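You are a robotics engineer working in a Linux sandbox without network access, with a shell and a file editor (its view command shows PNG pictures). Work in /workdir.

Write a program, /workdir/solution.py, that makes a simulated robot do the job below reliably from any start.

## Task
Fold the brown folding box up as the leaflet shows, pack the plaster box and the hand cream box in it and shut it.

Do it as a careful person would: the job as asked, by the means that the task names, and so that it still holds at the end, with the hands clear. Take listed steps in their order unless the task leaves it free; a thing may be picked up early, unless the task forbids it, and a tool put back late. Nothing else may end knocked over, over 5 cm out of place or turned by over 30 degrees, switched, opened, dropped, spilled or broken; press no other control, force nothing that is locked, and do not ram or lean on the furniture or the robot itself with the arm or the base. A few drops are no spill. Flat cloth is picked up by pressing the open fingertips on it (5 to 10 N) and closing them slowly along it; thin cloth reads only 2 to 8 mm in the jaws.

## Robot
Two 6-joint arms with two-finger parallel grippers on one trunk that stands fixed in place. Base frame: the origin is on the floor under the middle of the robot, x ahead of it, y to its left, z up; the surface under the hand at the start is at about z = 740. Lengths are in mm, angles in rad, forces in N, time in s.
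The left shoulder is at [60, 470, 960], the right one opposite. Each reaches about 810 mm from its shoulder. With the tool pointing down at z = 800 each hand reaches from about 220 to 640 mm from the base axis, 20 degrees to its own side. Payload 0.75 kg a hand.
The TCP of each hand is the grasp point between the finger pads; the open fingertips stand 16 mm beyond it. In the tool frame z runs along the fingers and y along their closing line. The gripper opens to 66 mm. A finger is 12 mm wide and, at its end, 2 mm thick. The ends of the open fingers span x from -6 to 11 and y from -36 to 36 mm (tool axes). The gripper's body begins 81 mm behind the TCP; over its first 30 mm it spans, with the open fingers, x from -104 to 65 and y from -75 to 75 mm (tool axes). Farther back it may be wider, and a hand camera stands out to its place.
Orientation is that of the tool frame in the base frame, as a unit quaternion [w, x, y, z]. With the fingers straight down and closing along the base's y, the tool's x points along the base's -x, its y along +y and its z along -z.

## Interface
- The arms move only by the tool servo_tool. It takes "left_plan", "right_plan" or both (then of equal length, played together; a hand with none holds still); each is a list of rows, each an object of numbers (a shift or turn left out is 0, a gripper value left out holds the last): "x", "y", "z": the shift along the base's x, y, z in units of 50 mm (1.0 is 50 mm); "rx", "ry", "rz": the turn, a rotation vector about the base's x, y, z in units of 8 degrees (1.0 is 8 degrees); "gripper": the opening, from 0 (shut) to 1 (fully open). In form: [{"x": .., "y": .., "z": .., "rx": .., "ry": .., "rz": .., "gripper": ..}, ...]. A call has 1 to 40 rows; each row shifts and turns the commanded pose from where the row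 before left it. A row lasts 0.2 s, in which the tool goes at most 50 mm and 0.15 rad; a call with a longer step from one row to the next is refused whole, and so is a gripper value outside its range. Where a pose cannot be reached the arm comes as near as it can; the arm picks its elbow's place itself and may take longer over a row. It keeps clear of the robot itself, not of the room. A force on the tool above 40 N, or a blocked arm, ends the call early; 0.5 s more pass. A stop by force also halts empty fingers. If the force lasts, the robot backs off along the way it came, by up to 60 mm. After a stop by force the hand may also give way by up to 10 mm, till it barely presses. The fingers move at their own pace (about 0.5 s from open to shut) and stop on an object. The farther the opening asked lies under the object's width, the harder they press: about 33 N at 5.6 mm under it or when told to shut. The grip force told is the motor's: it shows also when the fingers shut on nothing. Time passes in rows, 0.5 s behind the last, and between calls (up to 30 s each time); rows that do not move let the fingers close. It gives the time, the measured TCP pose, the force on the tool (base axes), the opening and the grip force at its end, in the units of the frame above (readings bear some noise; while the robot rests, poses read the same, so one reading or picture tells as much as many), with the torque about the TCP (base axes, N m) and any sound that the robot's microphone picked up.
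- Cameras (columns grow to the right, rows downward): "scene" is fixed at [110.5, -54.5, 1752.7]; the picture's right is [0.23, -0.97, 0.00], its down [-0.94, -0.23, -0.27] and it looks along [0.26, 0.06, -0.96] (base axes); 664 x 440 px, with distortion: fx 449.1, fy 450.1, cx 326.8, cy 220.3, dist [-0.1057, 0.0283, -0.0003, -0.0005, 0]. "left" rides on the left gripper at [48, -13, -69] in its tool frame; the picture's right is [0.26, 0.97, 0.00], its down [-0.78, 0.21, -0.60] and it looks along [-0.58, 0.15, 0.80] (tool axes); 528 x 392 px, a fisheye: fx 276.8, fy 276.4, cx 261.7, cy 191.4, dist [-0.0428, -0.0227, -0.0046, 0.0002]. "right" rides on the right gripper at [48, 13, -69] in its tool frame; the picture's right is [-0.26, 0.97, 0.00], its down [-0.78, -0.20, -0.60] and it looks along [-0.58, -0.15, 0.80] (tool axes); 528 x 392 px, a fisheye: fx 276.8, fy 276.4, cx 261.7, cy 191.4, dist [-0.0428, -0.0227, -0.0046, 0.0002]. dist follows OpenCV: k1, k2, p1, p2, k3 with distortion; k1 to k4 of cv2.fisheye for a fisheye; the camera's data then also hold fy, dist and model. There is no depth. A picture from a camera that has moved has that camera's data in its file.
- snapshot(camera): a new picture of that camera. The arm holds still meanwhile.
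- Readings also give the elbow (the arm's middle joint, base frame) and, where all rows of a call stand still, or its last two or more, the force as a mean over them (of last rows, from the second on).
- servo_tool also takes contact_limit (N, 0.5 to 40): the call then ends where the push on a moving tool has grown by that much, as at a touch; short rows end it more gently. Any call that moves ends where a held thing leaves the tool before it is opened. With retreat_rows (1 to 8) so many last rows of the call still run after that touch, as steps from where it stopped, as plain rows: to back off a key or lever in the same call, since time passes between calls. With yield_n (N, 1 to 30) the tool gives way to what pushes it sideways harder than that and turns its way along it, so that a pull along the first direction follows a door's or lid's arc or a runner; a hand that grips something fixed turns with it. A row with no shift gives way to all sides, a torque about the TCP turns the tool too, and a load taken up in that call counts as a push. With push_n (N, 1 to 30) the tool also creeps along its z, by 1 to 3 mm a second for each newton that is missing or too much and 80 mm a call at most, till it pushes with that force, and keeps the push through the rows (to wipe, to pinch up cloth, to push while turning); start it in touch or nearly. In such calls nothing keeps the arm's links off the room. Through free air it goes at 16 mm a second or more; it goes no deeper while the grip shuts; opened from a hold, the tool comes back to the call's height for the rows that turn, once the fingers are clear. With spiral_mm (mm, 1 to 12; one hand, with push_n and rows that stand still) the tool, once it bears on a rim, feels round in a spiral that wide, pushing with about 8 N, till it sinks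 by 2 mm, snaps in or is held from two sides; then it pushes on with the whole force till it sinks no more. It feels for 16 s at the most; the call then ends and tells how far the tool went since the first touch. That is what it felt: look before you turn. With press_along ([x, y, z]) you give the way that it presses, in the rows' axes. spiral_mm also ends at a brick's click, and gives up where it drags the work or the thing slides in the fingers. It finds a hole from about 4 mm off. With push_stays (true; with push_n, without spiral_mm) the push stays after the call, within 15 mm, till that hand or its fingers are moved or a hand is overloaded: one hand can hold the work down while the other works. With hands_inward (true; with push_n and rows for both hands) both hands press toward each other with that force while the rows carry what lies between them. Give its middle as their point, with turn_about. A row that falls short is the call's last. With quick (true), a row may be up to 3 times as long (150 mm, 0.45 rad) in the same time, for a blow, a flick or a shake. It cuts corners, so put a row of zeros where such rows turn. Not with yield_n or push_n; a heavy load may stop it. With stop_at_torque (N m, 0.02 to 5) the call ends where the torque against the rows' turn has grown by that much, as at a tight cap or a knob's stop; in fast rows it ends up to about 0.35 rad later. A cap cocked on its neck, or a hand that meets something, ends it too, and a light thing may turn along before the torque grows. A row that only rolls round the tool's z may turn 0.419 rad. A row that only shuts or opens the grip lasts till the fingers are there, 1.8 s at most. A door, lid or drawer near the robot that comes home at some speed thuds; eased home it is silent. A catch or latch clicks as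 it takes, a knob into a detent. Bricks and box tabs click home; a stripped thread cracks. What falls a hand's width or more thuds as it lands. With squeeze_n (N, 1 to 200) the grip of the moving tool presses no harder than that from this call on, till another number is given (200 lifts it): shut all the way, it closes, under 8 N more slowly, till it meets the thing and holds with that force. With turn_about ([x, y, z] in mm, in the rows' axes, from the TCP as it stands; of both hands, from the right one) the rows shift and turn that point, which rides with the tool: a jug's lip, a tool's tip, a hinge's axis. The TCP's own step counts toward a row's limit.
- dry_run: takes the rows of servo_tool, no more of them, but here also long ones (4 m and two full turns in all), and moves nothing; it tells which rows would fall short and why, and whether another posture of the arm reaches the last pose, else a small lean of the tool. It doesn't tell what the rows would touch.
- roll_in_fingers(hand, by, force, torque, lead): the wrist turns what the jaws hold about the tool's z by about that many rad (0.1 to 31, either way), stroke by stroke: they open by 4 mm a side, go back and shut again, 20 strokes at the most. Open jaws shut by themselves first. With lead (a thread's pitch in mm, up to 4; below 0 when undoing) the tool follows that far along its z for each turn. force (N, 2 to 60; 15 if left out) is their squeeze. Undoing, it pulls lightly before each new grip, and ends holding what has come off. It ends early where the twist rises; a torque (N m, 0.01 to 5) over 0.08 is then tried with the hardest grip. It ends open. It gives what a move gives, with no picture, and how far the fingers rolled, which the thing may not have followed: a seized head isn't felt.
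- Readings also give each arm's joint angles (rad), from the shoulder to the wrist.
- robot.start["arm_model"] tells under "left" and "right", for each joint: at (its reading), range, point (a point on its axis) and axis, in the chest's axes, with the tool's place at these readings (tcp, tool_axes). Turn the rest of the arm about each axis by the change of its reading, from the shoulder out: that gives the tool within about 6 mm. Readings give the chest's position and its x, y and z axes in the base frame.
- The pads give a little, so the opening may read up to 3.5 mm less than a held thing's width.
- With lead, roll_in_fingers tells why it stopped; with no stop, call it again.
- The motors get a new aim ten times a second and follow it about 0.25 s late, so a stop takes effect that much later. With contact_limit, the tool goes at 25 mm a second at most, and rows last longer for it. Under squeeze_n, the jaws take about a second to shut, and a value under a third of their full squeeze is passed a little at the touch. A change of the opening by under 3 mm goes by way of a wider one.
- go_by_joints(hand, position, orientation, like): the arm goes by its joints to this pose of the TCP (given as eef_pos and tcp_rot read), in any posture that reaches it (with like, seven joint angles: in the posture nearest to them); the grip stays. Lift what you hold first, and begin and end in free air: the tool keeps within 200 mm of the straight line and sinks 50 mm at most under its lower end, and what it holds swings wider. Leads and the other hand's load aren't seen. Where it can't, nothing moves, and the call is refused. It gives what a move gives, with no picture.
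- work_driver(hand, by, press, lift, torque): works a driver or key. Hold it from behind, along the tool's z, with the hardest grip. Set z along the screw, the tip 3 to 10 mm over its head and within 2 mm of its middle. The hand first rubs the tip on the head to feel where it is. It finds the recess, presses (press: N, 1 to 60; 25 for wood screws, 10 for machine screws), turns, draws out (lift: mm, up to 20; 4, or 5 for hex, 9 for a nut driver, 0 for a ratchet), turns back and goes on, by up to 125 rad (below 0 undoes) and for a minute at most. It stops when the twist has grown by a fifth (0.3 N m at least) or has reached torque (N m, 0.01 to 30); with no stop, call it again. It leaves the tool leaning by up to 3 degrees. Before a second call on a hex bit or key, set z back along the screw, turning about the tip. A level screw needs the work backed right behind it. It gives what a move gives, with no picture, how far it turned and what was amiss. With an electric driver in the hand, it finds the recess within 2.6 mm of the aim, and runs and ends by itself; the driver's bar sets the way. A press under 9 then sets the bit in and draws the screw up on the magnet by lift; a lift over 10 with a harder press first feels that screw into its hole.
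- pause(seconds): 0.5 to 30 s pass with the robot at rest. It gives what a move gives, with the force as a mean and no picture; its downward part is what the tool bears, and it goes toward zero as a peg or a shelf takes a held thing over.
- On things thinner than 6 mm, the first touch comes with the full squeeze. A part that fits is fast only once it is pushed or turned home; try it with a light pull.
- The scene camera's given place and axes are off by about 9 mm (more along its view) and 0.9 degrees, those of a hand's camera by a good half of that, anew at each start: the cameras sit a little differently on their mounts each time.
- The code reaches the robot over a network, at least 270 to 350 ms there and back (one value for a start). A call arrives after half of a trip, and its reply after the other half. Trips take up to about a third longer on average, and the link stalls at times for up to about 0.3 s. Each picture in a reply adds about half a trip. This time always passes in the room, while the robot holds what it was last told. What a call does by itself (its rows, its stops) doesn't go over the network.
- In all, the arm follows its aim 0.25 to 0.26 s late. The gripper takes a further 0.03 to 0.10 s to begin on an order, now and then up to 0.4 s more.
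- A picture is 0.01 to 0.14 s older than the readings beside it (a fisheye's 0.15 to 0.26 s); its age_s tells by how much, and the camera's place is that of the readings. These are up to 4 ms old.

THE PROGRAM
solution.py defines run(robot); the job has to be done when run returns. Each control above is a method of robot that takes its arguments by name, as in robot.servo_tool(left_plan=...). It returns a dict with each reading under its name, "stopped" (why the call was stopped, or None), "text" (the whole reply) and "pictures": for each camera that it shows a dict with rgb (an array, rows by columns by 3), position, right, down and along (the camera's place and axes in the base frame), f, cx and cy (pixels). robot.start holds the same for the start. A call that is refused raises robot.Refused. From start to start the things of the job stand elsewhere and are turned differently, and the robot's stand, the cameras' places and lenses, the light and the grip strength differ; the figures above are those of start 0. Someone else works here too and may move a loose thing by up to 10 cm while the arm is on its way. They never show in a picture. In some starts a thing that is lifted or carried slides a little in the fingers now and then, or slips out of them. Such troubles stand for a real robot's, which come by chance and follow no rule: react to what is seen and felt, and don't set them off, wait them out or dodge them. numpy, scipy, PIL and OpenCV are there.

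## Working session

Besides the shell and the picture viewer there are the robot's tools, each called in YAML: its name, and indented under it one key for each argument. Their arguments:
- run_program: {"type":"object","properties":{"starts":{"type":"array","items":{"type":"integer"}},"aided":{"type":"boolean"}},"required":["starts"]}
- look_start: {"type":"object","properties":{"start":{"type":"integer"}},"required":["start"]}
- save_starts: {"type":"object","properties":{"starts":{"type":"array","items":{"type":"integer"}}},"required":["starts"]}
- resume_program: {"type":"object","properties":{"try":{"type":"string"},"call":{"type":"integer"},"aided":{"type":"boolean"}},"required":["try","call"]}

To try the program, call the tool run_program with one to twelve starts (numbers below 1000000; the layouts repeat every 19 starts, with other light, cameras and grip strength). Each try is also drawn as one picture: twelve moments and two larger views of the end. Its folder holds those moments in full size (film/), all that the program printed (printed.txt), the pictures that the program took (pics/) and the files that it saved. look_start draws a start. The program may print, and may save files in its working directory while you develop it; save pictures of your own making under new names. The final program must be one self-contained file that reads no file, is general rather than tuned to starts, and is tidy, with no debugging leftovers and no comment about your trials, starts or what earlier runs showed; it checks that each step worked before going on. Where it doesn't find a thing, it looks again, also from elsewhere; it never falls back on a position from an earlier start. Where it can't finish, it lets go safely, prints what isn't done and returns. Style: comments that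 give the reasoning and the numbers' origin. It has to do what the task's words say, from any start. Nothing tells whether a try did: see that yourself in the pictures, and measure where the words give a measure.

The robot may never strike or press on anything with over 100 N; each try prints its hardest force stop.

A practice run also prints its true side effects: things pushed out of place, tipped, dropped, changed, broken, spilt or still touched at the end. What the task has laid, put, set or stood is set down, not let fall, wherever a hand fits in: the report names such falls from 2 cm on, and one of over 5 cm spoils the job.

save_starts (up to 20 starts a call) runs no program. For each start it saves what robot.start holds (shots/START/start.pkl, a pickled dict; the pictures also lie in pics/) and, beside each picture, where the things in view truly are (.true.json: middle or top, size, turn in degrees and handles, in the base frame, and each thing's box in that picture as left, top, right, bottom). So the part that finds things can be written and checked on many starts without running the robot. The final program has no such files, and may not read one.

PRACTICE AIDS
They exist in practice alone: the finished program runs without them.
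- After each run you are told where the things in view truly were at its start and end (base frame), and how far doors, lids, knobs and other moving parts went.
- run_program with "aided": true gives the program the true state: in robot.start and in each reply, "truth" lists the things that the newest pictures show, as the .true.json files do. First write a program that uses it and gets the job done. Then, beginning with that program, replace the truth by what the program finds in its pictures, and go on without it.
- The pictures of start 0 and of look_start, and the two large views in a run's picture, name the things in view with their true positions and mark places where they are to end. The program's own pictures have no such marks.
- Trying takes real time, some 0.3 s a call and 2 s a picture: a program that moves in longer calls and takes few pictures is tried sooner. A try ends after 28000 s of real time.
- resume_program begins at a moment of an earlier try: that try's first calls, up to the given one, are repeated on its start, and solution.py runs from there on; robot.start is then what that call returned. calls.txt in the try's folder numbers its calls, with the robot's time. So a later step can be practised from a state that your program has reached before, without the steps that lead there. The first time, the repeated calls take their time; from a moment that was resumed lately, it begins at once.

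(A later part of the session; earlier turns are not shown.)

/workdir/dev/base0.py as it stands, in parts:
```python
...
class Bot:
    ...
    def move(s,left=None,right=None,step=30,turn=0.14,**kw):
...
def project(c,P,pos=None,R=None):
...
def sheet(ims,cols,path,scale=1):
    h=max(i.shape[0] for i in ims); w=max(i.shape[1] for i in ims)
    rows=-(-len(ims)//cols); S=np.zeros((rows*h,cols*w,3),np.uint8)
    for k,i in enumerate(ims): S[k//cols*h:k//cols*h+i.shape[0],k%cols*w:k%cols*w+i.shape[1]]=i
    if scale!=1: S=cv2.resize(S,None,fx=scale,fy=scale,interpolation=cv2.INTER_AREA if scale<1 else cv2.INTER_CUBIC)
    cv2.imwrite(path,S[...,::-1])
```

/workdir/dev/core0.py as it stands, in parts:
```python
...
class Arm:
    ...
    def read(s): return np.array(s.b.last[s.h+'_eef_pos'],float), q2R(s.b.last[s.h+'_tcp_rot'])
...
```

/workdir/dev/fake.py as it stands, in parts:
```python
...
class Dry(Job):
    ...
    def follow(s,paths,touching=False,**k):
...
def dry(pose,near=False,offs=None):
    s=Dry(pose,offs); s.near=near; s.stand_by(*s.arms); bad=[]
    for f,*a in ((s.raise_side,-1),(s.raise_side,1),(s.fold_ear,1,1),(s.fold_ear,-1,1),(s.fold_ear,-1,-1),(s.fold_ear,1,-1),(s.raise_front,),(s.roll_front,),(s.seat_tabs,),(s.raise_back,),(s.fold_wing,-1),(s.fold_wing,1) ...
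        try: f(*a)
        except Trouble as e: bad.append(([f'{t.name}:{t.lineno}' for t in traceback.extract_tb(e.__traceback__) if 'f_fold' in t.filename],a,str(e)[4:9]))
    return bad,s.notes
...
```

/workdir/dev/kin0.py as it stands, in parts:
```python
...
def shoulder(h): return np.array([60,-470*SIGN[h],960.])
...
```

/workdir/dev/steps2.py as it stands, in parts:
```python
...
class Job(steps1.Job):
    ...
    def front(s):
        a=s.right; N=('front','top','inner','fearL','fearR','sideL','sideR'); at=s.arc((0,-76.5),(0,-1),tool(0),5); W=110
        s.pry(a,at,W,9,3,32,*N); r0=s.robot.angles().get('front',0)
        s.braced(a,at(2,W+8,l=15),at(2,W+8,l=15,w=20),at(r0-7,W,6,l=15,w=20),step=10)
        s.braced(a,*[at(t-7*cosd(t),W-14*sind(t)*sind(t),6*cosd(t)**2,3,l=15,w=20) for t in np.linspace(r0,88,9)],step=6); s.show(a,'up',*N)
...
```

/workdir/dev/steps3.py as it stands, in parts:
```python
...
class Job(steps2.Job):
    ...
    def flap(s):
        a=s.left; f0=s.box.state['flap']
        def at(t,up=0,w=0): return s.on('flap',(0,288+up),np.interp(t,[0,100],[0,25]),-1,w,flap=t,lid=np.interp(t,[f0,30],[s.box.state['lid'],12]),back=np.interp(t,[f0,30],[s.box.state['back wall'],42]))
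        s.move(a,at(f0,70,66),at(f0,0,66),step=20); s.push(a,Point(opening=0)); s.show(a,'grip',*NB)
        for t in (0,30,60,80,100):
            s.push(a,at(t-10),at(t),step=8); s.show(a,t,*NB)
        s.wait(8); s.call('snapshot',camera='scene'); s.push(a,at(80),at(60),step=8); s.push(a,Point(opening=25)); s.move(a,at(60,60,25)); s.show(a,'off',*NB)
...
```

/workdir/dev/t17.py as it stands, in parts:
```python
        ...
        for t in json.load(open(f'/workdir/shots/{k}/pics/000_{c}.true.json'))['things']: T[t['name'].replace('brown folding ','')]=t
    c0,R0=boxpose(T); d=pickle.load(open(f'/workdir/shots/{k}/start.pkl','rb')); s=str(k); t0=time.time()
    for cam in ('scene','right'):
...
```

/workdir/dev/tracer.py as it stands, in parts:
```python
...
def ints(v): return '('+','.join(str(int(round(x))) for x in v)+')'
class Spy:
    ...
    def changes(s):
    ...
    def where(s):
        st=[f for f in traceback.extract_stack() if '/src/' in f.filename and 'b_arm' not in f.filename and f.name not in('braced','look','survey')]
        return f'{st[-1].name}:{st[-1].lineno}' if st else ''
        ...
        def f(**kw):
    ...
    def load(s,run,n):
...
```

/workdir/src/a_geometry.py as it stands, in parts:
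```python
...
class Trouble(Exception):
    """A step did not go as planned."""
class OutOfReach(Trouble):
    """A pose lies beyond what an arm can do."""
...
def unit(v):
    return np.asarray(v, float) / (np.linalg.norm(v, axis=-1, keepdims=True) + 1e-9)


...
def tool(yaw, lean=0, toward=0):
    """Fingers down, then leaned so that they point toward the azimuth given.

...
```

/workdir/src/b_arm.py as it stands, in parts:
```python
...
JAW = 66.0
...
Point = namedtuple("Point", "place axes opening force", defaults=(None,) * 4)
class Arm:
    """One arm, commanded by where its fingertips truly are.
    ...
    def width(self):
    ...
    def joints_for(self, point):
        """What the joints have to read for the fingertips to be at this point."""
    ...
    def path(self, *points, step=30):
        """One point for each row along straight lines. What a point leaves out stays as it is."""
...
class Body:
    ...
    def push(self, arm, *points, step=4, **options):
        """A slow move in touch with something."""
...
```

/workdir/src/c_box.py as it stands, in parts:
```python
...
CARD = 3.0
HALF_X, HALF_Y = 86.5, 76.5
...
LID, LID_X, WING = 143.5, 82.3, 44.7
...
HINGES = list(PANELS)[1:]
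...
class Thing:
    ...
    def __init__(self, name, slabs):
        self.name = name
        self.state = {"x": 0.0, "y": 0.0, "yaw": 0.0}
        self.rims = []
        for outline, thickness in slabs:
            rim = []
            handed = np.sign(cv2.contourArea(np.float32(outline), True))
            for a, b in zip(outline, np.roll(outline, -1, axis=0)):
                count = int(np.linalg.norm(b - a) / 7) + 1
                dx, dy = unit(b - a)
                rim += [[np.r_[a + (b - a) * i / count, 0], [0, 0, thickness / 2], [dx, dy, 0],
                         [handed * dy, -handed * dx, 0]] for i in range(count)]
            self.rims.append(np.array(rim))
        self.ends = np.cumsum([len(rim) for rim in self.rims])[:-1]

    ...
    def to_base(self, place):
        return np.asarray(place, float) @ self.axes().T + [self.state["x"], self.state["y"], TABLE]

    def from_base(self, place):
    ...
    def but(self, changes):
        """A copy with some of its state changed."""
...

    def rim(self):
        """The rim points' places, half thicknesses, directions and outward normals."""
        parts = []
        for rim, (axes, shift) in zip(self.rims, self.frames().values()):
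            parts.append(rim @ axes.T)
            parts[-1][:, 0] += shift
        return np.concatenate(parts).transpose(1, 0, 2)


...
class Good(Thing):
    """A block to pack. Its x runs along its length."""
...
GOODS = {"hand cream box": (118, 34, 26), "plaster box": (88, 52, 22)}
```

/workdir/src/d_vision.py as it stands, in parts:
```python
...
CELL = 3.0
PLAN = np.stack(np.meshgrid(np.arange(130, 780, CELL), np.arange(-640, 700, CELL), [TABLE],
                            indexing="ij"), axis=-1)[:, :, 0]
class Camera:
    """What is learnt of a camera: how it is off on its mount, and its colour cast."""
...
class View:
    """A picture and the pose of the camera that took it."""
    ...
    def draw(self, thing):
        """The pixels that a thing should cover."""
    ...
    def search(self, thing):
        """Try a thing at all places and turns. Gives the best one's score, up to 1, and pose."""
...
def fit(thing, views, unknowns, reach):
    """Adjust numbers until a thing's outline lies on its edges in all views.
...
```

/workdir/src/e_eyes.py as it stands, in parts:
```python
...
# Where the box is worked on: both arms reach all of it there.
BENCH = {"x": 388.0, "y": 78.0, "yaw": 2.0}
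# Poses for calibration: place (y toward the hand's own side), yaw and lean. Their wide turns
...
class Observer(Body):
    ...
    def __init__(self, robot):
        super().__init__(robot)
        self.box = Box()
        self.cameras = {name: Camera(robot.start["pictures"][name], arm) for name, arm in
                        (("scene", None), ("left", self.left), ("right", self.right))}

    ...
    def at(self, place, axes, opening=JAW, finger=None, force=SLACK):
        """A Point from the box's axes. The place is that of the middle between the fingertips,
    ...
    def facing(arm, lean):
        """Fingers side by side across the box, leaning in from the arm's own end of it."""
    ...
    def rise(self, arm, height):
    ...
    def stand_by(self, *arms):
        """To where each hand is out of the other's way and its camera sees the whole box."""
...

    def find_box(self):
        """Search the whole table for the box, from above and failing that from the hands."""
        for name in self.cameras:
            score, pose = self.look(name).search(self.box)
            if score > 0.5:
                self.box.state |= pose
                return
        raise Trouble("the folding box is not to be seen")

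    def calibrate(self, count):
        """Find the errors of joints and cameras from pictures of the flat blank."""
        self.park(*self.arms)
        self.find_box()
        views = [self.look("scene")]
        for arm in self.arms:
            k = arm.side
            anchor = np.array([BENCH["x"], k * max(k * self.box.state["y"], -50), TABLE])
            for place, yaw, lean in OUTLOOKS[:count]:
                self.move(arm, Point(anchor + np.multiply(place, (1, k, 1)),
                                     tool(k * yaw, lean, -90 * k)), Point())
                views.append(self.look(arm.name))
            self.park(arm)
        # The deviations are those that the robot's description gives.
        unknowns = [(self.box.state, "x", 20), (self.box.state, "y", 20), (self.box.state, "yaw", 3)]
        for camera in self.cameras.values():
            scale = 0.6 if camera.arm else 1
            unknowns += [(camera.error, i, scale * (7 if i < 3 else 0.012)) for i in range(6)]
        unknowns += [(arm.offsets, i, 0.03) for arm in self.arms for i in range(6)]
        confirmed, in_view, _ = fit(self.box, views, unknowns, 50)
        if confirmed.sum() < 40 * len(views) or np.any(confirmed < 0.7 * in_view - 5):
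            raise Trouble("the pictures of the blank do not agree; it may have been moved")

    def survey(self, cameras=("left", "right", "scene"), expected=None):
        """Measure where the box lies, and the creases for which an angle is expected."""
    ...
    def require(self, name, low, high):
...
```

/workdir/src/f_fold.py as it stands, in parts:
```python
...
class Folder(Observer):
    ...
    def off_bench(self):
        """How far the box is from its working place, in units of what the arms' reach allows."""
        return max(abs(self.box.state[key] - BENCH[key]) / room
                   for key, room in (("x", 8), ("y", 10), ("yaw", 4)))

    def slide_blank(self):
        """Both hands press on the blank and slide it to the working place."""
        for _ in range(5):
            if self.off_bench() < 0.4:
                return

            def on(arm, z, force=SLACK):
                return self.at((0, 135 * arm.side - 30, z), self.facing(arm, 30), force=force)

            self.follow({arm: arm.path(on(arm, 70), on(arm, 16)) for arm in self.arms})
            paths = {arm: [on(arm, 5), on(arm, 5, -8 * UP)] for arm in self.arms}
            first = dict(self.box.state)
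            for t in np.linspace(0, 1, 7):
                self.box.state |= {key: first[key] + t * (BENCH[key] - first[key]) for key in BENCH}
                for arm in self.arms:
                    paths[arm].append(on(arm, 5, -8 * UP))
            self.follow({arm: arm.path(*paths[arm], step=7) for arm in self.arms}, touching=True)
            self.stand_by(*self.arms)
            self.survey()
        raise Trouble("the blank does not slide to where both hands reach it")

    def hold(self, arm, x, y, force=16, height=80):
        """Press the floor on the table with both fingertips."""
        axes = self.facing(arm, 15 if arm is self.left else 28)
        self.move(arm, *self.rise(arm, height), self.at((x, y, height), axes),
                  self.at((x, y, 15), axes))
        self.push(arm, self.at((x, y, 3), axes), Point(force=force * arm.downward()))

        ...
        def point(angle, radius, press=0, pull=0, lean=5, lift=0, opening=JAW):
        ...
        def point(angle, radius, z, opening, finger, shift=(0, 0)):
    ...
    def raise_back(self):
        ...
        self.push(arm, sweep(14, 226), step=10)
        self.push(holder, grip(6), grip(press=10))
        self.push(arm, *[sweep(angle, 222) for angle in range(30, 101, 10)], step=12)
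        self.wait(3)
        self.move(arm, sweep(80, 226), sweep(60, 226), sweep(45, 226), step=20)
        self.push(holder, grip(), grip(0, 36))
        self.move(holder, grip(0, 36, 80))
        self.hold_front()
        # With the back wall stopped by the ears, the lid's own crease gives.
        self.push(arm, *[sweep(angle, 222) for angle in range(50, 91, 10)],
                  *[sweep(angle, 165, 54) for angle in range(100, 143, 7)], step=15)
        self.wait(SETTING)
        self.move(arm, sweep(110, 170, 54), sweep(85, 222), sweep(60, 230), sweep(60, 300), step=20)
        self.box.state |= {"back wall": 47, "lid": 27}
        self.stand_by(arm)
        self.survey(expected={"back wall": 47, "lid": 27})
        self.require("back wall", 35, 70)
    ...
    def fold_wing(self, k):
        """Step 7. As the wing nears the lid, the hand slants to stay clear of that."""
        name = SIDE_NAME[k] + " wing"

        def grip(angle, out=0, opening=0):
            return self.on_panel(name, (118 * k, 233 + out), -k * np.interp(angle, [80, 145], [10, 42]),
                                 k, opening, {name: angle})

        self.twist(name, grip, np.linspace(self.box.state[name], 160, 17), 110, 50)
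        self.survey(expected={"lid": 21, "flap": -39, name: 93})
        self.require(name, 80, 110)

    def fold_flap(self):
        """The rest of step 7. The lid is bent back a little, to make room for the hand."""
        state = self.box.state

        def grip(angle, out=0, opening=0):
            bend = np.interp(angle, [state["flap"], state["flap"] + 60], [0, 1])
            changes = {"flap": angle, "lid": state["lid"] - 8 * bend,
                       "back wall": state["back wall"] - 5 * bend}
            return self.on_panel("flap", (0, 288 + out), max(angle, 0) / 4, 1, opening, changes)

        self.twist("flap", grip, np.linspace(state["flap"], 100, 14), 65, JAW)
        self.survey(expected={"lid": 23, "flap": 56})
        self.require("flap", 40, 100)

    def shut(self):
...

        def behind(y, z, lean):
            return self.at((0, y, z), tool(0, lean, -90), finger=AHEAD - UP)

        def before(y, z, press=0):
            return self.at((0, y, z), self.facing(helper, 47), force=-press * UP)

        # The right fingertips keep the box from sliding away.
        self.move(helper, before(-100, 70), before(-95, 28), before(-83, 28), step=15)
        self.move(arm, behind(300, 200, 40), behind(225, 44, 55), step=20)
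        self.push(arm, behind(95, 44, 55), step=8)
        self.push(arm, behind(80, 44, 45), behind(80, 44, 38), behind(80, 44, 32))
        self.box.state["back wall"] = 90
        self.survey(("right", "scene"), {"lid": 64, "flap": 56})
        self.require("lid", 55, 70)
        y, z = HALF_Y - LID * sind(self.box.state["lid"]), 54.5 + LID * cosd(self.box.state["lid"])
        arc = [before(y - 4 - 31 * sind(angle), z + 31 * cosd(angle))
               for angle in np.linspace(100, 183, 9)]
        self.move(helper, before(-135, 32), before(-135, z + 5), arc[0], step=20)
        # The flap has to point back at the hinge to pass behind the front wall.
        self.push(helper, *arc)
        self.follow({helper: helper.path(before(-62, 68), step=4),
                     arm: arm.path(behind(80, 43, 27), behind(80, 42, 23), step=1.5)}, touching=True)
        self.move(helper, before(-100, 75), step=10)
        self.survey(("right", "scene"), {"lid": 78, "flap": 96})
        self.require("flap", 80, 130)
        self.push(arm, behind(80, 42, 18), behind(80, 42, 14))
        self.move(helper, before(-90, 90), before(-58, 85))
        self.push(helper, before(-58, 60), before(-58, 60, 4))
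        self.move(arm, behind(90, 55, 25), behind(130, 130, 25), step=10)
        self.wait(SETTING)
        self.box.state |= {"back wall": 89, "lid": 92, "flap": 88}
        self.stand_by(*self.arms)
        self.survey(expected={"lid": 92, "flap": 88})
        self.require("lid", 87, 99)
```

View /workdir/tmp/b.png

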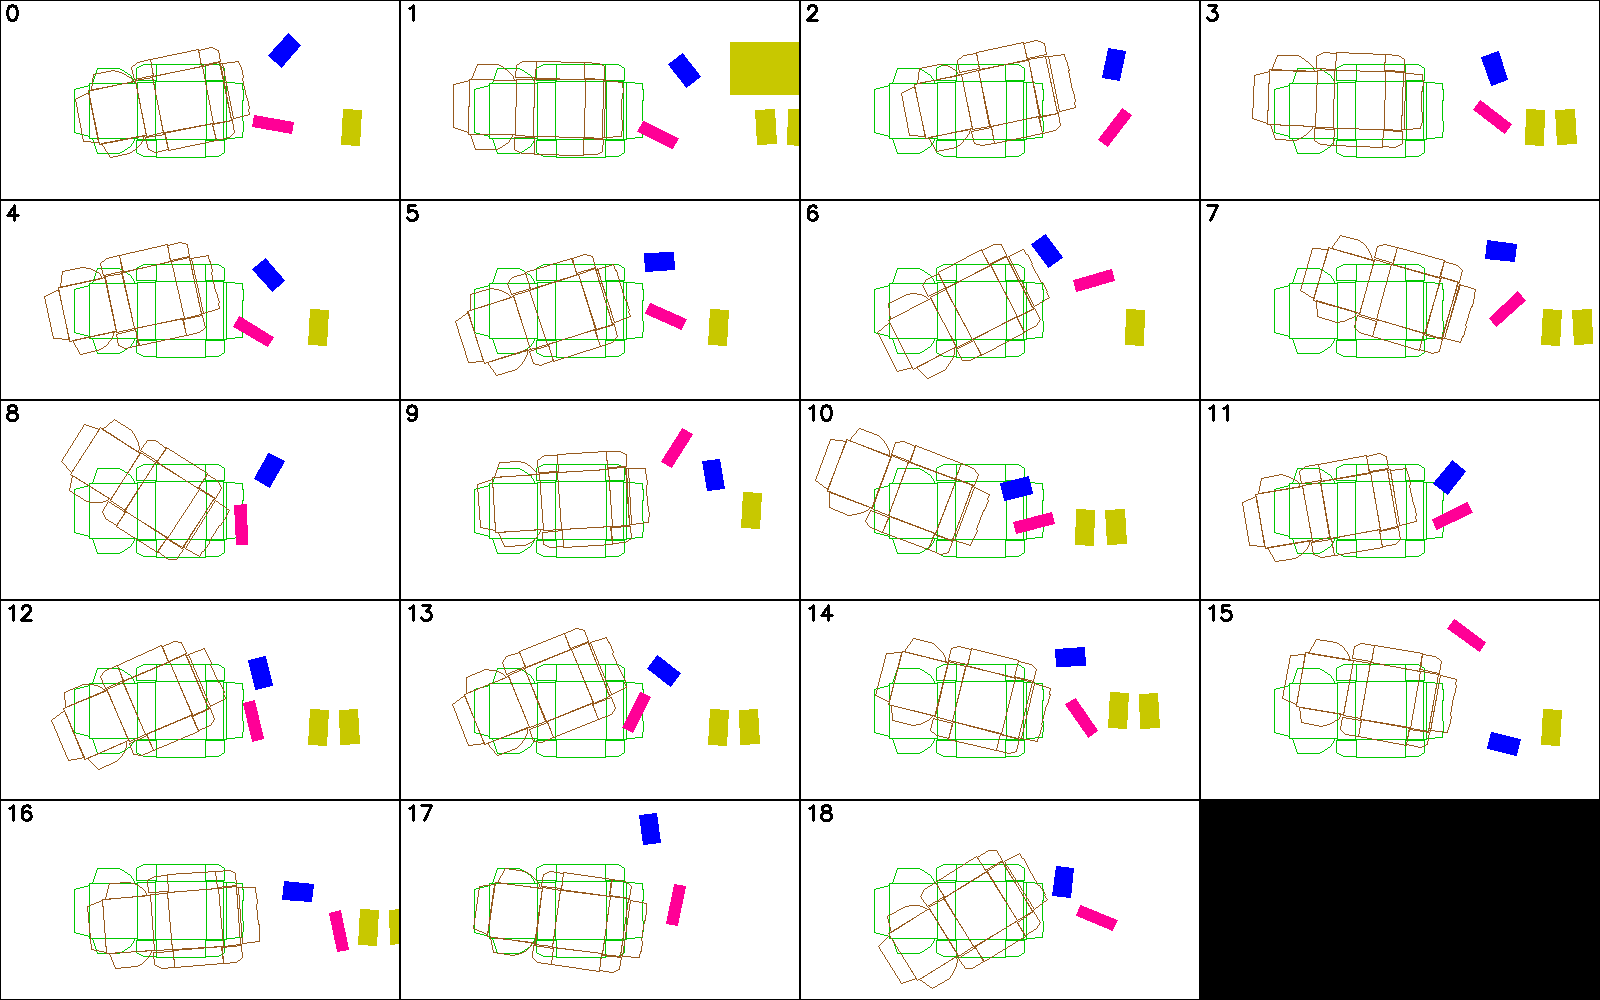

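View /workdir/tmp/a.png

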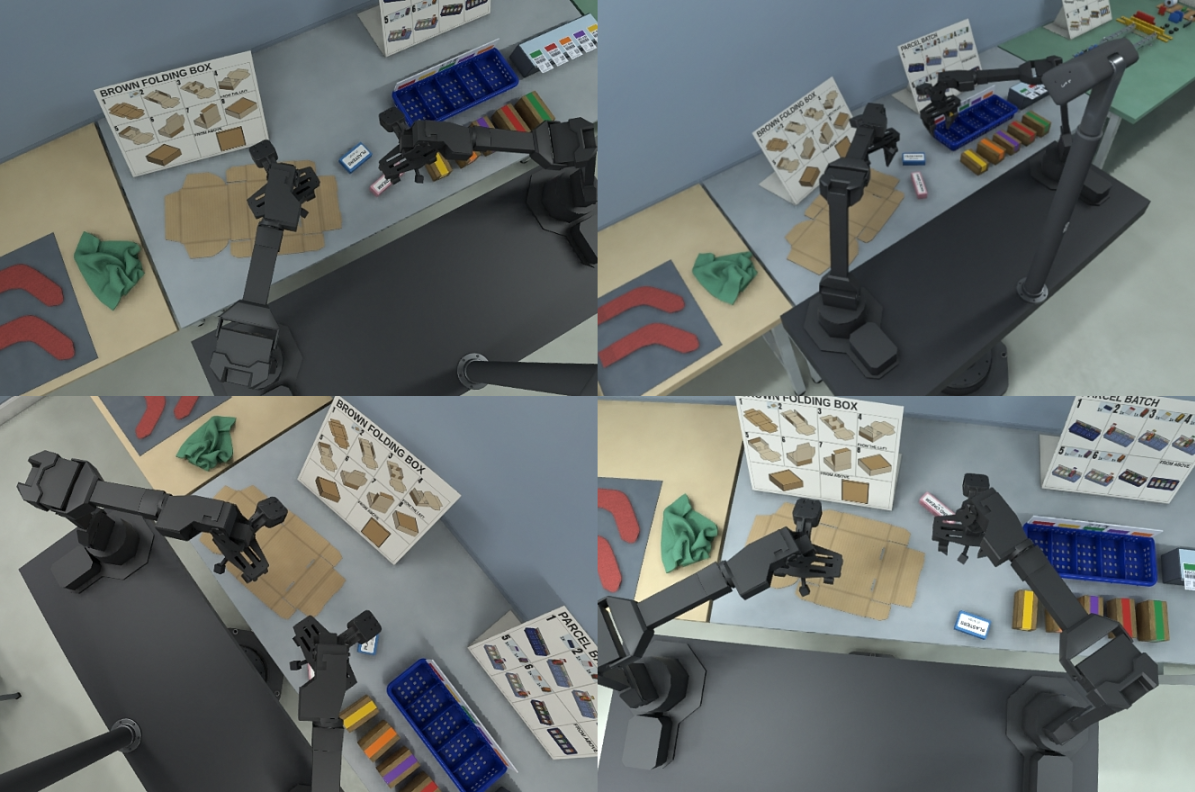

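```bash
cd /workdir/dev; cat > t18.py <<'E'
from fake import *
print(dry(BENCH,True))
for x in (-20,-10,0,10,20):
    print(x,[ (y,','.join(sorted({b[0][0].split(':')[0][:9] for b in dry(BENCH|{'x':BENCH['x']+x,'y':BENCH['y']+y})[0]}))) for y in (-40,-30,-20,-10,0,10,20)])
for w in (-10,-6,6,10): print('yaw',w,{b[0][0] for b in dry(BENCH|{'yaw':2+w,'y':70})[0]})
E
time python3 t18.py
```

```text
([], {'roll_front:189 near': (11, 'Leye')})
-20 [(-40, ''), (-30, ''), (-20, ''), (-10, ''), (0, ''), (10, ''), (20, '')]
-10 [(-40, ''), (-30, ''), (-20, ''), (-10, ''), (0, ''), (10, ''), (20, '')]
0 [(-40, 'raise_sid'), (-30, ''), (-20, ''), (-10, ''), (0, ''), (10, ''), (20, 'raise_sid')]Traceback (most recent call last):
  File "/workdir/dev/t18.py", line 4, in <module>
    print(x,[ (y,','.join(sorted({b[0][0].split(':')[0][:9] for b in dry(BENCH|{'x':BENCH['x']+x,'y':BENCH['y']+y})[0]}))) for y in (-40,-30,-20,-10,0,10,20)])
                                  ~~~~^^^
IndexError: list index out of range

real	0m12.906s
user	0m12.975s
sys	0m0.072s
```

```bash
cd /workdir/dev; sed -i "s/b\[0\]\[0\]/(b[0] or ['standby'])[0]/g; s/for x in (-20,-10,0,10,20)/for x in (-40,-30,10,20)/" t18.py; python3 t18.py; grep -l "too near\|robot itself\|own body" ../runs/*/log.txt | head; grep -h -m2 "!" ../runs/057_start0/log.txt | cut -c1-250; A=0 B=121 W=150 ./lg 057_start0 'calib'
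```

```text
([], {'roll_front:189 near': (11, 'Leye')})
-40 [(-40, ''), (-30, ''), (-20, ''), (-10, ''), (0, ''), (10, ''), (20, '')]
-30 [(-40, ''), (-30, ''), (-20, ''), (-10, ''), (0, ''), (10, ''), (20, '')]
10 [(-40, 'raise_sid'), (-30, 'raise_sid'), (-20, ''), (-10, ''), (0, ''), (10, 'fold_ear,fold_wing,raise_bac,raise_fro,raise_sid,roll_fron,seat_tabs,shut,standby'), (20, 'fold_ear,fold_wing,raise_bac,raise_sid,roll_fron')]
20 [(-40, 'raise_sid'), (-30, 'raise_sid'), (-20, 'raise_sid'), (-10, ''), (0, ''), (10, 'fold_ear,fold_wing,raise_bac,raise_sid,roll_fron'), (20, 'fold_ear,fold_wing,raise_bac,raise_sid,roll_fron')]
yaw -10 {'raise_side:88'}
yaw -6 set()
yaw 6 set()
yaw 10 {'fold_ear:154'}
149 fold_ear:154 L(-75,57,27) e(0,10,-1) F(-3,1,3) w20 NBE=142 ! stopped in row 2 (right hand): the force on the tool passed its limit at 40 N (the readings are from after the stop); the commande
## /workdir/runs/057_start0
1 __init__:17 box(420,72,11,0) cream(347,-199,13,-101,0) plaster(569,-234,11,138,0)
22    cal err [ 1.7 -0.3  1. ] 232/232 158/158 156/156 127/127 104/104 165/166 174/174 135/137 125/125
22    off [-1.  -0.  -0.3  0.8  1.9 -2.7] [ 0.8  0.5 -0.4 -2.4 -0.8 -0.7]
22 == MARK cal t=33
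23 slide_blank:29 L(-1,108,16) e(-1,0,1) F(-1,2,2) R(0,-168,14) e(0,0,0) F(-3,-2,2) 
24 slide_blank:36 L(-2,110,6) e(-2,3,2) F(0,-1,4) R(3,-174,3) e(3,-6,0) F(5,0,3) box(396,79,5,0)
28    see err [ 1.2 -1.2  0.9] 109/109 118/118 169/170
29 slide_blank:29 L(-1,109,15) e(-1,1,1) F(-1,1,2) R(-1,-168,16) e(-1,0,1) F(-3,0,2) 
30 slide_blank:36 L(2,107,5) e(2,0,2) F(0,-1,12) R(2,-172,3) e(2,-4,0) F(5,1,4) box(393,78,3,0)
34    see err [ 0.9 -1.   1. ] 109/109 116/116 171/173
35 slide_blank:29 L(0,108,13) e(0,1,-1) F(-2,1,1) R(0,-167,15) e(0,0,0) F(-2,-1,2) 
36 slide_blank:36 L(2,107,5) e(2,-1,2) F(-2,0,13) R(3,-170,3) e(3,-2,0) F(5,2,2) box(391,78,2,0)
40    see err [ 1.  -1.2  0.9] 109/109 115/115 171/171
77    cal err [-2.8 -0.8  0.8] 234/234 144/144 141/141 104/105 109/109 117/117 140/140 102/106 96/98 156/156 178/178 136/136 122/122 142/144 80/80 82/
77    off [-0.7 -0.1  0.1  0.8  1.8 -2.7] [ 1.   0.4 -0.2 -2.3 -0.7 -0.3]
78 == MARK slid t=114
79 hold:44 R(20,4,15) e(0,2,2) F(-3,-4,2) 
80 hold:46 R(21,2,3) e(1,0,1) F(6,11,27) 
82    see err [-2.8 -0.6  0.7] 110/110 170/174
83 pry:74 L(-112,31,13) e(1,0,0) F(0,0,1) box(389,76,2,0)
84 pry:75 L(-106,31,4) e(1,0,1) F(-21,8,4) R(21,3,3) e(1,-1,1) F(16,7,27) 
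85 pry:77 L(-89,31,43) e(4,0,4) F(-16,3,8) R(22,2,3) e(2,-1,1) F(10,-1,27) NS=45 box(391,75,2,0)
86 pry:79 NS=50
87 pry:80 L(-104,31,41) e(0,0,0) F(1,-3,-2) R(22,2,3) e(2,-2,1) F(-3,-3,24) NS=25
88 hold:44 R(19,-27,15) e(-1,0,2) F(4,4,-3) 
89 hold:46 R(22,-26,3) e(2,1,1) F(7,10,20) 
90 raise_side:107 L(-109,53,8) e(1,0,-1) F(2,-3,-1) R(21,-27,3) e(1,0,1) F(2,5,17) 
91 raise_side:108 L(-65,52,45) e(2,-1,0) F(-5,1,-1) R(21,-27,3) e(1,0,1) F(1,-1,20) NS=76
92 raise_side:109 L(-19,52,24) e(-2,-1,6) F(-12,8,25) R(21,-28,2) e(1,0,1) F(7,6,19) NS=149 NFE=-31 NBE=-31
93 raise_side:116 L(-16,52,17) e(1,-1,6) F(-9,5,22) NS=160 NFE=-74 NBE=-69
94 raise_side:117 NFE=-76
95 raise_side:118 L(-52,52,93) e(1,-1,0) F(0,0,-3) R(21,-28,3) e(1,0,1) F(-3,-2,21) NS=95 NFE=-43 NBE=-38
99    see err [-2.6 -1.1  0.8] NS 95/95~0 NFE -43/-43~1 NBE -38/-38~1 122/122 140/141 197/208
99 == MARK raise_side t=158
100 hold:44 R(-20,4,15) e(0,1,1) F(-2,-3,0) 
101 hold:46 R(-20,3,3) e(0,1,1) F(5,10,26) 
103    see err [-2.5 -0.7  0.5] 84/85 207/213
104 pry:74 L(112,31,12) e(-1,0,-1) F(1,-1,1) 
105 pry:75 L(106,30,5) e(-1,-1,1) F(17,0,2) R(-20,3,3) e(0,1,1) F(-10,1,22) box(391,73,2,0)
106 pry:77 L(90,30,43) e(-3,-1,4) F(15,-1,5) R(-20,3,3) e(0,1,1) F(-7,4,28) FS=46
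108 pry:80 L(105,32,41) e(1,1,0) F(-5,4,1) R(-20,2,3) e(0,0,1) F(5,7,28) FS=23
109 hold:44 R(-20,-26,12) e(0,1,-1) F(4,4,-3) 
110 hold:46 R(-21,-27,3) e(-1,1,1) F(5,9,22) 
111 raise_side:107 L(110,54,9) e(0,1,1) F(4,-3,-2) R(-21,-27,3) e(-1,0,1) F(-2,-2,19) 
112 raise_side:108 L(63,52,42) e(-3,-1,-2) F(7,-4,-4) R(-21,-27,3) e(-1,1,1) F(-2,1,24) FS=78
113 raise_side:109 L(23,54,26) e(6,1,9) F(11,-4,8) R(-21,-27,3) e(-1,1,1) F(-6,0,20) FS=142 FFE=-14 FBE=-14
114 raise_side:116 L(21,53,23) e(4,0,12) F(1,6,23) FS=147 FFE=-26 FBE=-26
115 raise_side:116 L(21,53,18) e(4,0,12) F(-3,8,24) FS=155 FFE=-55 FBE=-55
116 raise_side:117 FS=160 FFE=-75 FBE=-70
117 raise_side:118 L(54,53,94) e(1,0,1) F(0,0,-2) R(-21,-27,3) e(-1,0,1) F(4,5,22) FS=95 FFE=-42 FBE=-39
121    see err [-2.7 -0.6  0.8] FS 96/95~0 FFE -43/-42~1 FBE -38/-39~6 119/119 135/136 198/239
121 == MARK raise_side t=198
```

```bash
cd /workdir; python3 - <<'E'
p='src/e_eyes.py'; s=open(p).read()
old=s[s.index("    def find_box(self):"):s.index("    def calibrate(")]
new='''    def overlook(self, arm, y):
        """Pictures of the whole table: from a raised hand, and from above past that hand."""
        self.move(arm, *self.rise(arm, 200),
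                  Point(np.array([270, y * arm.side, TABLE + 280]), tool(0, 15), JAW), Point(), step=45)
        return [self.look("scene"), self.look(arm.name)]

    def seek(self, thing, arm):
        """Search the table for a thing, from more places as long as it is not seen well."""
        finds = [self.look("scene").search(thing)]
        for y in (200, 20, 380):
            if max(score for score, _ in finds) < 0.72:
                finds += [view.search(thing) for view in self.overlook(arm, y)]
        score, pose = max(finds, key=lambda find: find[0])
        if score < 0.5:
            raise Trouble(f"the {thing.name} is not to be seen")
        thing.state |= pose

'''
s=s.replace(old,new).replace("self.find_box()","self.seek(self.box, self.left)").replace('{"x": 388.0, "y": 78.0, "yaw": 2.0}','{"x": 383.0, "y": 73.0, "yaw": 2.0}')
open(p,'w').write(s)
p='src/c_box.py'; s=open(p).read()
s=s.replace('{"x": 0.0, "y": 0.0, "yaw": 0.0}','{"x": 0.0, "y": 0.0, "z": TABLE, "yaw": 0.0}').replace('[self.state["x"], self.state["y"], TABLE]','[self.state[key] for key in "xyz"]')
s=s.replace('''    def rim(self):
''','''    def toward(self, changes, count):
        """Copies on the straight way to a changed state."""
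        return [self.but({key: self.state[key] + t * (value - self.state[key])
                          for key, value in changes.items()}) for t in np.linspace(0, 1, count)]

    def rim(self):
''')
open(p,'w').write(s)
p='src/f_fold.py'; s=open(p).read()
s=s.replace('self.survey(expected={"lid": 23, "flap": 56})','self.survey(expected={"back wall": 34, "lid": 21, "flap": 56})')
s=s.replace('np.linspace(self.box.state[name], 160, 17)','np.linspace(self.box.state[name], 163, 17)')
s=s.replace('''        def before(y, z, press=0):
            return self.at((0, y, z), self.facing(helper, 47), force=-press * UP)''','''        def before(y, z, press=0, lean=47):
            return self.at((0, y, z), self.facing(helper, lean), force=-press * UP)''')
s=s.replace("before(-100, 70), before(-95, 28), before(-83, 28), step=15)","before(-100, 70), before(-95, 38, lean=42), before(-83, 38, lean=42),\n                  step=15)")
s=s.replace("before(-135, 32), before(-135, z + 5)","before(-115, 52), before(-115, z + 5)")
s=s.replace("self.push(helper, before(-58, 60), before(-58, 60, 4))","self.push(helper, before(-58, 58), before(-58, 58, 1.5))").replace('self.require("lid", 87, 99)','self.require("lid", 85, 99)')
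old=s[s.index("    def slide_blank(self):"):s.index("    def hold(self")]
new='''    def to_bench(self, point):
        """The Points that take a hand along while the box goes to its working place."""
        points = []
        for self.box in self.box.toward(BENCH, 7):
            points.append(point())
        return points

    def slide_blank(self):
        """Both hands press on the flat blank and slide it."""
        def on(arm, z, force=SLACK):
            return self.at((0, 135 * arm.side - 30, z), self.facing(arm, 30), force=force)

        self.follow({arm: arm.path(on(arm, 70), on(arm, 16)) for arm in self.arms})
        stages = [[on(arm, 5) for arm in self.arms]]
        stages += self.to_bench(lambda: [on(arm, 5, -8 * UP) for arm in self.arms])
        self.follow({arm: arm.path(*points, step=7) for arm, points in zip(self.arms, zip(*stages))},
                    touching=True)

    def slide_tray(self):
        """One hand takes the box by its near side and slides it."""
        arm = self.left if self.box.state["y"] > 140 else self.right

        def grip(z=25, opening=0):
            return self.at((1 - HALF_X, 0, z), self.facing(arm, 20), opening)

        self.move(arm, grip(90, 40), grip(25, 40), step=15)
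        self.push(arm, grip())
        self.push(arm, *self.to_bench(grip), step=7)
        self.push(arm, grip(25, 40))

    def centre(self, tolerance=1.0):
        """Bring the box to its working place, if it is not near enough to that."""
        for _ in range(6):
            if self.off_bench() < tolerance:
                return
            if self.box.state["near side"] > 80:
                self.slide_tray()
            else:
                self.slide_blank()
            self.stand_by(*self.arms)
            self.survey()
        raise Trouble("the box does not slide to where both hands reach it")

'''
s=s.replace(old,new).replace('(("x", 8), ("y", 10), ("yaw", 4))','(("x", 13), ("y", 14), ("yaw", 5))')
open(p,'w').write(s)
E
cat > src/g_pack.py <<'E'
from f_fold import *
# ---------------------------------------------------------------- the goods

# The room that the blank and the right hand's fingers need in front of the box, in its axes.
ELBOW_ROOM = np.array([(160, -130, 0), (100, -200, 0), (30, -225, 0),
                       (-30, -225, 0), (-100, -200, 0), (-160, -130, 0)])
# Goods are carried just above the box's walls.
CARRY = 70
# What stands on the table and is not known is taken to be this high.
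UNKNOWN_HEIGHT = 100

# How the right hand takes a good: it leans along the good's x, and grips this far from its middle.
Grip = namedtuple("Grip", "lean shift")


def cells(points):
    """The rows and columns of PLAN that points lie in."""
    index = np.rint((points - PLAN[0, 0])[..., :2] / CELL).astype(int)
    return tuple(np.moveaxis(np.clip(index, 0, np.array(PLAN.shape[:2]) - 1), -1, 0))


def hand_points(point):
    """Points on the fingers, the camera and the body of a hand."""
    half = point.opening / 2
    side = [(x, half + 2 + 0.37 * h, -h) for h in range(0, 71, 10)
            for x in (-2 - 0.44 * h, 3, 8 + 0.3 * h)]
    side += [(42, 26, -80), (62, 26, -80), (28, 75, -97), (-28, 75, -97), (-104, 21, -104)]
    return point.place + np.r_[side, np.multiply(side, (1, -1, 1))] @ point.axes.T


def on_good(good, grip, gap, lift=0, back=0):
    """The Point with a good between the fingers, or above that, or back along the fingers."""
    axes = good.axes() @ tool(0, grip.lean)
    return Point(good.to_base([grip.shift, 0, 8 + lift]) - axes @ [3, 0, back], axes,
                 min(good.size[1] + 2 * gap, JAW), SLACK)


class Packer(Folder):
    """Finding, picking up and setting down the goods, all with the right hand."""

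    def __init__(self, robot):
        super().__init__(robot)
        self.goods = [Good(name, size) for name, size in GOODS.items()]
        self.bare = np.zeros(PLAN.shape[:2], np.uint8)

    def chart(self):
        """Find the goods, and map where nothing else stands on the grey table."""
        for good in self.goods:
            self.seek(good, self.right)
        for view in [self.look("scene"), *self.overlook(self.right, 200)]:
            known = cv2.dilate(sum(view.draw(thing) for thing in (self.box, *self.goods)),
                               np.ones((11, 11), np.uint8))
            grey = (abs(view.chroma) < 0.17 * view.light) & (view.light > 70)
            self.bare |= view.at(np.uint8(grey | (known > 0)), view.project(PLAN))
        self.bare = cv2.medianBlur(self.bare, 7)

    def heights(self, good):
        """How high everything but this good stands, for each point of PLAN."""
        heights = np.where(self.bare, 0.0, UNKNOWN_HEIGHT)
        for thing in (self.box, *self.goods):
            if thing is not good:
                middle, half = thing.rim()[:2]
                np.maximum.at(heights, cells(middle), middle[:, 2] + abs(half[:, 2]) - TABLE)
        return cv2.dilate(heights, np.ones((3, 3), np.uint8))

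    def plan(self, good, spots):
        """Choose a grip, and one of the spots, given as (cost, pose) with the cheapest first.

        The cost is about the millimetres by which the hand would graze something.
        """
        heights = self.heights(good) + TABLE

        def cost(placed, grip, lift=0):
            try:
                elbow = self.right.joints_for(on_good(placed, grip, 0, CARRY))[2]
            except OutOfReach:
                return np.inf
            hand = hand_points(on_good(placed, grip, 6, lift))
            return (np.clip(heights[cells(hand)] - hand[:, 2], 0, 15).sum() / 10
                    + 100 * max(0.6 - elbow, 0))

        picks = []
        for yaw, lean, shift in itertools.product((-90, 90), (10, 15, 20, 25, 30), (-0.2, -0.1, 0)):
            # A good is the same either way round, so the hand may lean toward either end.
            turned = good.but({"yaw": (good.state["yaw"] + 90) % 180 + yaw})
            grip = Grip(lean, shift * good.size[0])
            picks.append((cost(turned, grip) + lean / 10 - 10 * shift, turned, grip))
        picks.sort(key=lambda pick: pick[0])
        best = (np.inf,)
        for spot_cost, spot in spots:
            for pick_cost, turned, grip in picks:
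                total = spot_cost + pick_cost
                if total >= best[0]:
                    break
                total += cost(good.but(spot), grip) + abs(spot["yaw"] - turned.state["yaw"]) / 60
                if total < best[0]:
                    total += sum(cost(on_way, grip, CARRY) for on_way in turned.toward(spot, 5)[1:-1])
                if total < best[0]:
                    best = (total, turned.state["yaw"], grip, spot)
        if np.isinf(best[0]):
            raise OutOfReach(f"the {good.name} cannot be gripped where it lies")
        good.state["yaw"] = best[1]
        return best[2:]

    def draw_near(self, good):
        """Press on a good that lies too far off to be gripped, and drag it toward the shoulder."""
        arm, top = self.right, good.to_base([0, 0, good.size[2] + 3])
        away = unit((top - arm.shoulder) * (1, 1, 0))
        azimuth = np.degrees(np.arctan2(away[1], away[0]))
        self.move(arm, Point(top + 90 * UP, tool(azimuth, 40, azimuth), 20), Point(top + 12 * UP))
        self.push(arm, Point(top), Point(force=-6 * UP), Point(top - 50 * away))
        self.move(arm, *self.rise(arm, 150))
        self.seek(good, arm)

    def pinpoint(self, good):
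        """Measure a good from near by. Tells whether it lay where it was thought to."""
        view, before = self.look("right"), dict(good.state)
        confirmed, in_view, _ = fit(good, [view], [(good.state, key, 8) for key in BENCH], 30)
        if confirmed[0] < max(10, 0.6 * in_view[0]):
            score, pose = view.search(good)
            good.state |= pose
            if score < 0.7:
                self.seek(good, self.right)
            return False
        return all(abs(good.state[key] - before[key]) < 12 for key in before)

    def carry(self, good, spots, slide=0):
        """Pick a good up and set it down on one of the spots; there slide it along its length."""
        arm = self.right
        self.seek(good, arm)
        for _ in range(6):
            try:
                grip, spot = self.plan(good, spots)
            except OutOfReach:
                self.draw_near(good)
                continue
            self.move(arm, *self.rise(arm, 100), on_good(good, grip, 16, back=110), Point())
            if self.pinpoint(good):
                self.move(arm, on_good(good, grip, 10, back=45), Point(), step=20)
                if self.pinpoint(good):
                    break
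        else:
            raise Trouble(f"the hand cannot get over the {good.name}")
        self.move(arm, on_good(good, grip, 10, back=35), on_good(good, grip, 10), step=8)
        if arm.pose()[0][2] > arm.goal.place[2] + 8:
            raise Trouble(f"a finger has met something beside the {good.name}")
        self.push(arm, Point(opening=15))
        if not good.size[2] - 4 < arm.width() < good.size[1] + 4:
            raise Trouble(f"the fingers have missed the {good.name}")
        self.carrying = True
        self.push(arm, on_good(good, grip, 0, CARRY)._replace(opening=None), step=12)
        way = good.toward(spot, 9)
        self.move(arm, *[on_good(held, grip, 0, CARRY)._replace(opening=None) for held in way], step=20)
        good.state |= spot
        self.move(arm, on_good(good, grip, 0, 6)._replace(opening=None), step=10)
        good.state |= zip("xyz", good.to_base([slide, 0, 0]))
        self.push(arm, *[on_good(good, grip, 0, lift)._replace(opening=None) for lift in (4, -2)])
        self.carrying = False
        self.push(arm, Point(opening=min(arm.width() + 12, JAW)))
        self.move(arm, on_good(good, grip, 0, 45)._replace(opening=None), step=10)
        self.move(arm, on_good(good, grip, 16, back=130), Point())
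        self.pinpoint(good)

    def clear_bench(self):
        """Set aside the goods that lie where the box is to be folded."""
        bench = self.box.but(BENCH)
        needed = np.r_[self.box.rim()[0], bench.rim()[0], bench.to_base(ELBOW_ROOM)]
        free = np.ones_like(self.bare)
        cv2.fillConvexPoly(free, cv2.convexHull(np.int32(np.c_[cells(needed)[::-1]])), 0)
        for good in 2 * self.goods:
            if free[cells(good.rim()[0])].all():
                continue
            # The leaflets stand at the back of the table, and they look as grey as it does.
            room = free & (self.heights(good) == 0) & (PLAN[..., 0] < 640)
            room = (cv2.distanceTransform(room, cv2.DIST_L2, 5)
                    - cv2.distanceTransform(1 - room, cv2.DIST_L2, 5)) * CELL
            places = PLAN[58:160:3, 70:215:3].reshape(-1, 3)
            far = np.linalg.norm(places - good.to_base([0, 0, 0]), axis=1) / 50
            spots = []
            for yaw in range(-60, 151, 15):
                outline = good.but({"x": 0, "y": 0, "yaw": yaw}).rim()[0]
                margins = np.minimum(room[cells(places[:, None] + outline)].min(axis=1), 25)
                spots += [(cost, {"x": x, "y": y, "yaw": yaw})
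                          for cost, (x, y, _) in zip(far - margins, places)]
            self.carry(good, sorted(spots, key=lambda spot: spot[0])[:1500])

    def is_packed(self, good):
        """Whether a good lies in the box and leaves room for the wings and the flap."""
        x, y, _ = self.box.from_base(good.rim()[0]).T
        return abs(x).max() < LID_X - 2 * CARD and -58 < y.min() and y.max() < HALF_Y

    def pack(self, good, x):
        """Lay a good lengthwise in the box, this far to the side, and well back from the front."""
        self.stand_by(self.right)
        self.survey(("right", "scene"))
        spot = dict(zip("xyz", self.box.to_base([x, 1, CARD])), yaw=self.box.state["yaw"] + 90)
        self.carry(good, [(0, spot)], slide=8)
        self.survey(("right", "scene"))
        if not (self.pinpoint(good) and self.is_packed(good)):
            raise Trouble(f"the {good.name} does not lie well in the box")
E
cat > src/h_job.py <<'E'
from g_pack import *
# ---------------------------------------------------------------- the job


class Job(Packer):
    """The steps in their order, each tried again if it fails."""

    def steps(self):
        cream, plaster = self.goods
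        return [
            ("calibrating", self.calibrate, 4),
            ("finding the goods", self.chart),
            ("making room", self.clear_bench),
            ("sliding the blank", self.centre, 0.4),
            ("calibrating", self.calibrate, 8),
            ("standing by", self.stand_by, *self.arms),
            ("raising the near side", self.raise_side, -1),
            ("raising the far side", self.raise_side, 1),
            *[("folding an ear", self.fold_ear, k, e) for k, e in ((1, 1), (-1, 1), (-1, -1), (1, -1))],
            ("raising the front wall", self.raise_front),
            ("rolling the inner wall in", self.roll_front),
            ("seating the tabs", self.seat_tabs),
            ("raising the back wall", self.raise_back),
            ("folding the near wing", self.fold_wing, -1),
            ("folding the far wing", self.fold_wing, 1),
            ("folding the flap", self.fold_flap),
            ("packing the hand cream box", self.pack, cream, -38),
            ("packing the plaster box", self.pack, plaster, 27),
            ("shutting the lid", self.shut),
        ]
E
cat > dev/t19.py <<'E'
"""offline: chart + set-aside + pack plans on the start pictures"""
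from fake import *
from base0 import sheet
import g_pack
class Off(Dry):
    def __init__(s,k):
        super().__init__(BENCH); s.d=d=pickle.load(open(f'/workdir/shots/{k}/start.pkl','rb')); s.near=False
        s.cameras={n:Camera(d['pictures'][n],None if n=='scene' else Arm(n,d)) for n in('scene','left','right')}
        s.goods=[Good(n,z) for n,z in GOODS.items()]; s.bare=np.zeros(PLAN.shape[:2],np.uint8); s.right.width=lambda:34; s.found=set(); s.txt=''
    def look(s,n): return View(s.cameras[n],s.d['pictures'][n])
    def seek(s,t,a):
        if t.name not in s.found: s.found.add(t.name); t.state|=max((s.look(c).search(t) for c in('scene',a.name)),key=lambda f:f[0])[1]
    def pinpoint(s,g): return True
    def plan(s,g,spots):
        t=time.time(); r=super().plan(g,spots); s.txt+=f" | {g.name[:4]} {g.state['yaw']:.0f} l{r[0].lean} s{r[0].shift:.0f}"+(f" to {ints([r[1][q] for q in BENCH])} {time.time()-t:.1f}s" if len(spots)>1 else ''); return r
ims=[]
for k in map(int,sys.argv[1:]):
    s=Off(k); s.seek(s.box,s.left); s.chart(); im=np.repeat(s.bare[...,None]*np.uint8(155)+np.uint8(100),3,2)
    def dots(t,c): im[cells(t.rim()[0])]=c
    dots(s.box,(150,90,0)); [dots(g,(255,0,0)) for g in s.goods]
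    try:
        s.clear_bench(); [dots(g,(0,0,255)) for g in s.goods]; s.centre(.4); dots(s.box,(0,160,0))
        s.box.state|={n:90 for n in HINGES}|{'back wall':34,'lid':21,'flap':56}
        s.pack(s.goods[0],-38); s.pack(s.goods[1],27)
    except Trouble as e: s.txt+=repr(e)
    print(k,s.txt,s.notes); ims.append(np.ascontiguousarray(im[::-1,::-1][:,100:420]))
sheet(ims,4,'/workdir/tmp/a.png',1.2)
E
cd dev; python3 t19.py 1 4 5 6 8 10 11 12 13 15 17 18
```

```text
1  | hand 64 l10 s0 to (313,-232,60) 0.3s | hand 60 l10 s0 | plas 40 l25 s0 {}
4  | hand 60 l10 s0 to (313,-232,45) 0.4s | hand 45 l10 s0 | plas 44 l25 s0 {}
5  | hand 64 l10 s0 to (385,-205,15) 0.3s | plas 92 l10 s0 to (547,-178,90) 0.1s | hand 15 l10 s0 | plas 90 l25 s0 {}
6  | hand 104 l10 s0 | plas 36 l25 s0 {}
8  | hand 0 l10 s0 to (313,-187,-15) 0.0sOutOfReach('the right hand cannot reach [331. -13. 808.]') {}
10  | hand 100 l10 s0 to (565,-133,75) 0.1s | plas 100 l30 s-18 to (583,-25,75) 0.2s | hand 75 l10 s0 | plas 75 l30 s-18 {'slide_blank:32 roll': 3.0, 'slide_blank:35 roll': 2.95}
11  | hand -68 l10 s0 to (304,-187,-30) 0.2s | plas -44 l10 s0 to (493,-205,-45) 0.1s | hand 150 l10 s0 | plas 135 l20 s0 {}
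12  | hand 16 l10 s0 to (367,-214,15) 0.0sOutOfReach('the right hand cannot reach [500. -12. 808.]') {}
13  | hand -28 l10 s0 to (349,-196,-15) 0.0s | plas 56 l10 s0 to (511,-178,45) 0.0sOutOfReach('the right hand cannot reach [533.  -6. 808.]') {}
15  | hand 52 l20 s0 | plas 76 l25 s0 {}
17  | hand 172 l10 s0 | plas 12 l30 s-9 {}
18  | hand 68 l10 s0 | plas 176 l20 s0OutOfReach('the right hand cannot reach [ 540. -183.  852.]') {'slide_blank:32 pitch': 0.17, 'slide_blank:35 pitch': 0.2}
```

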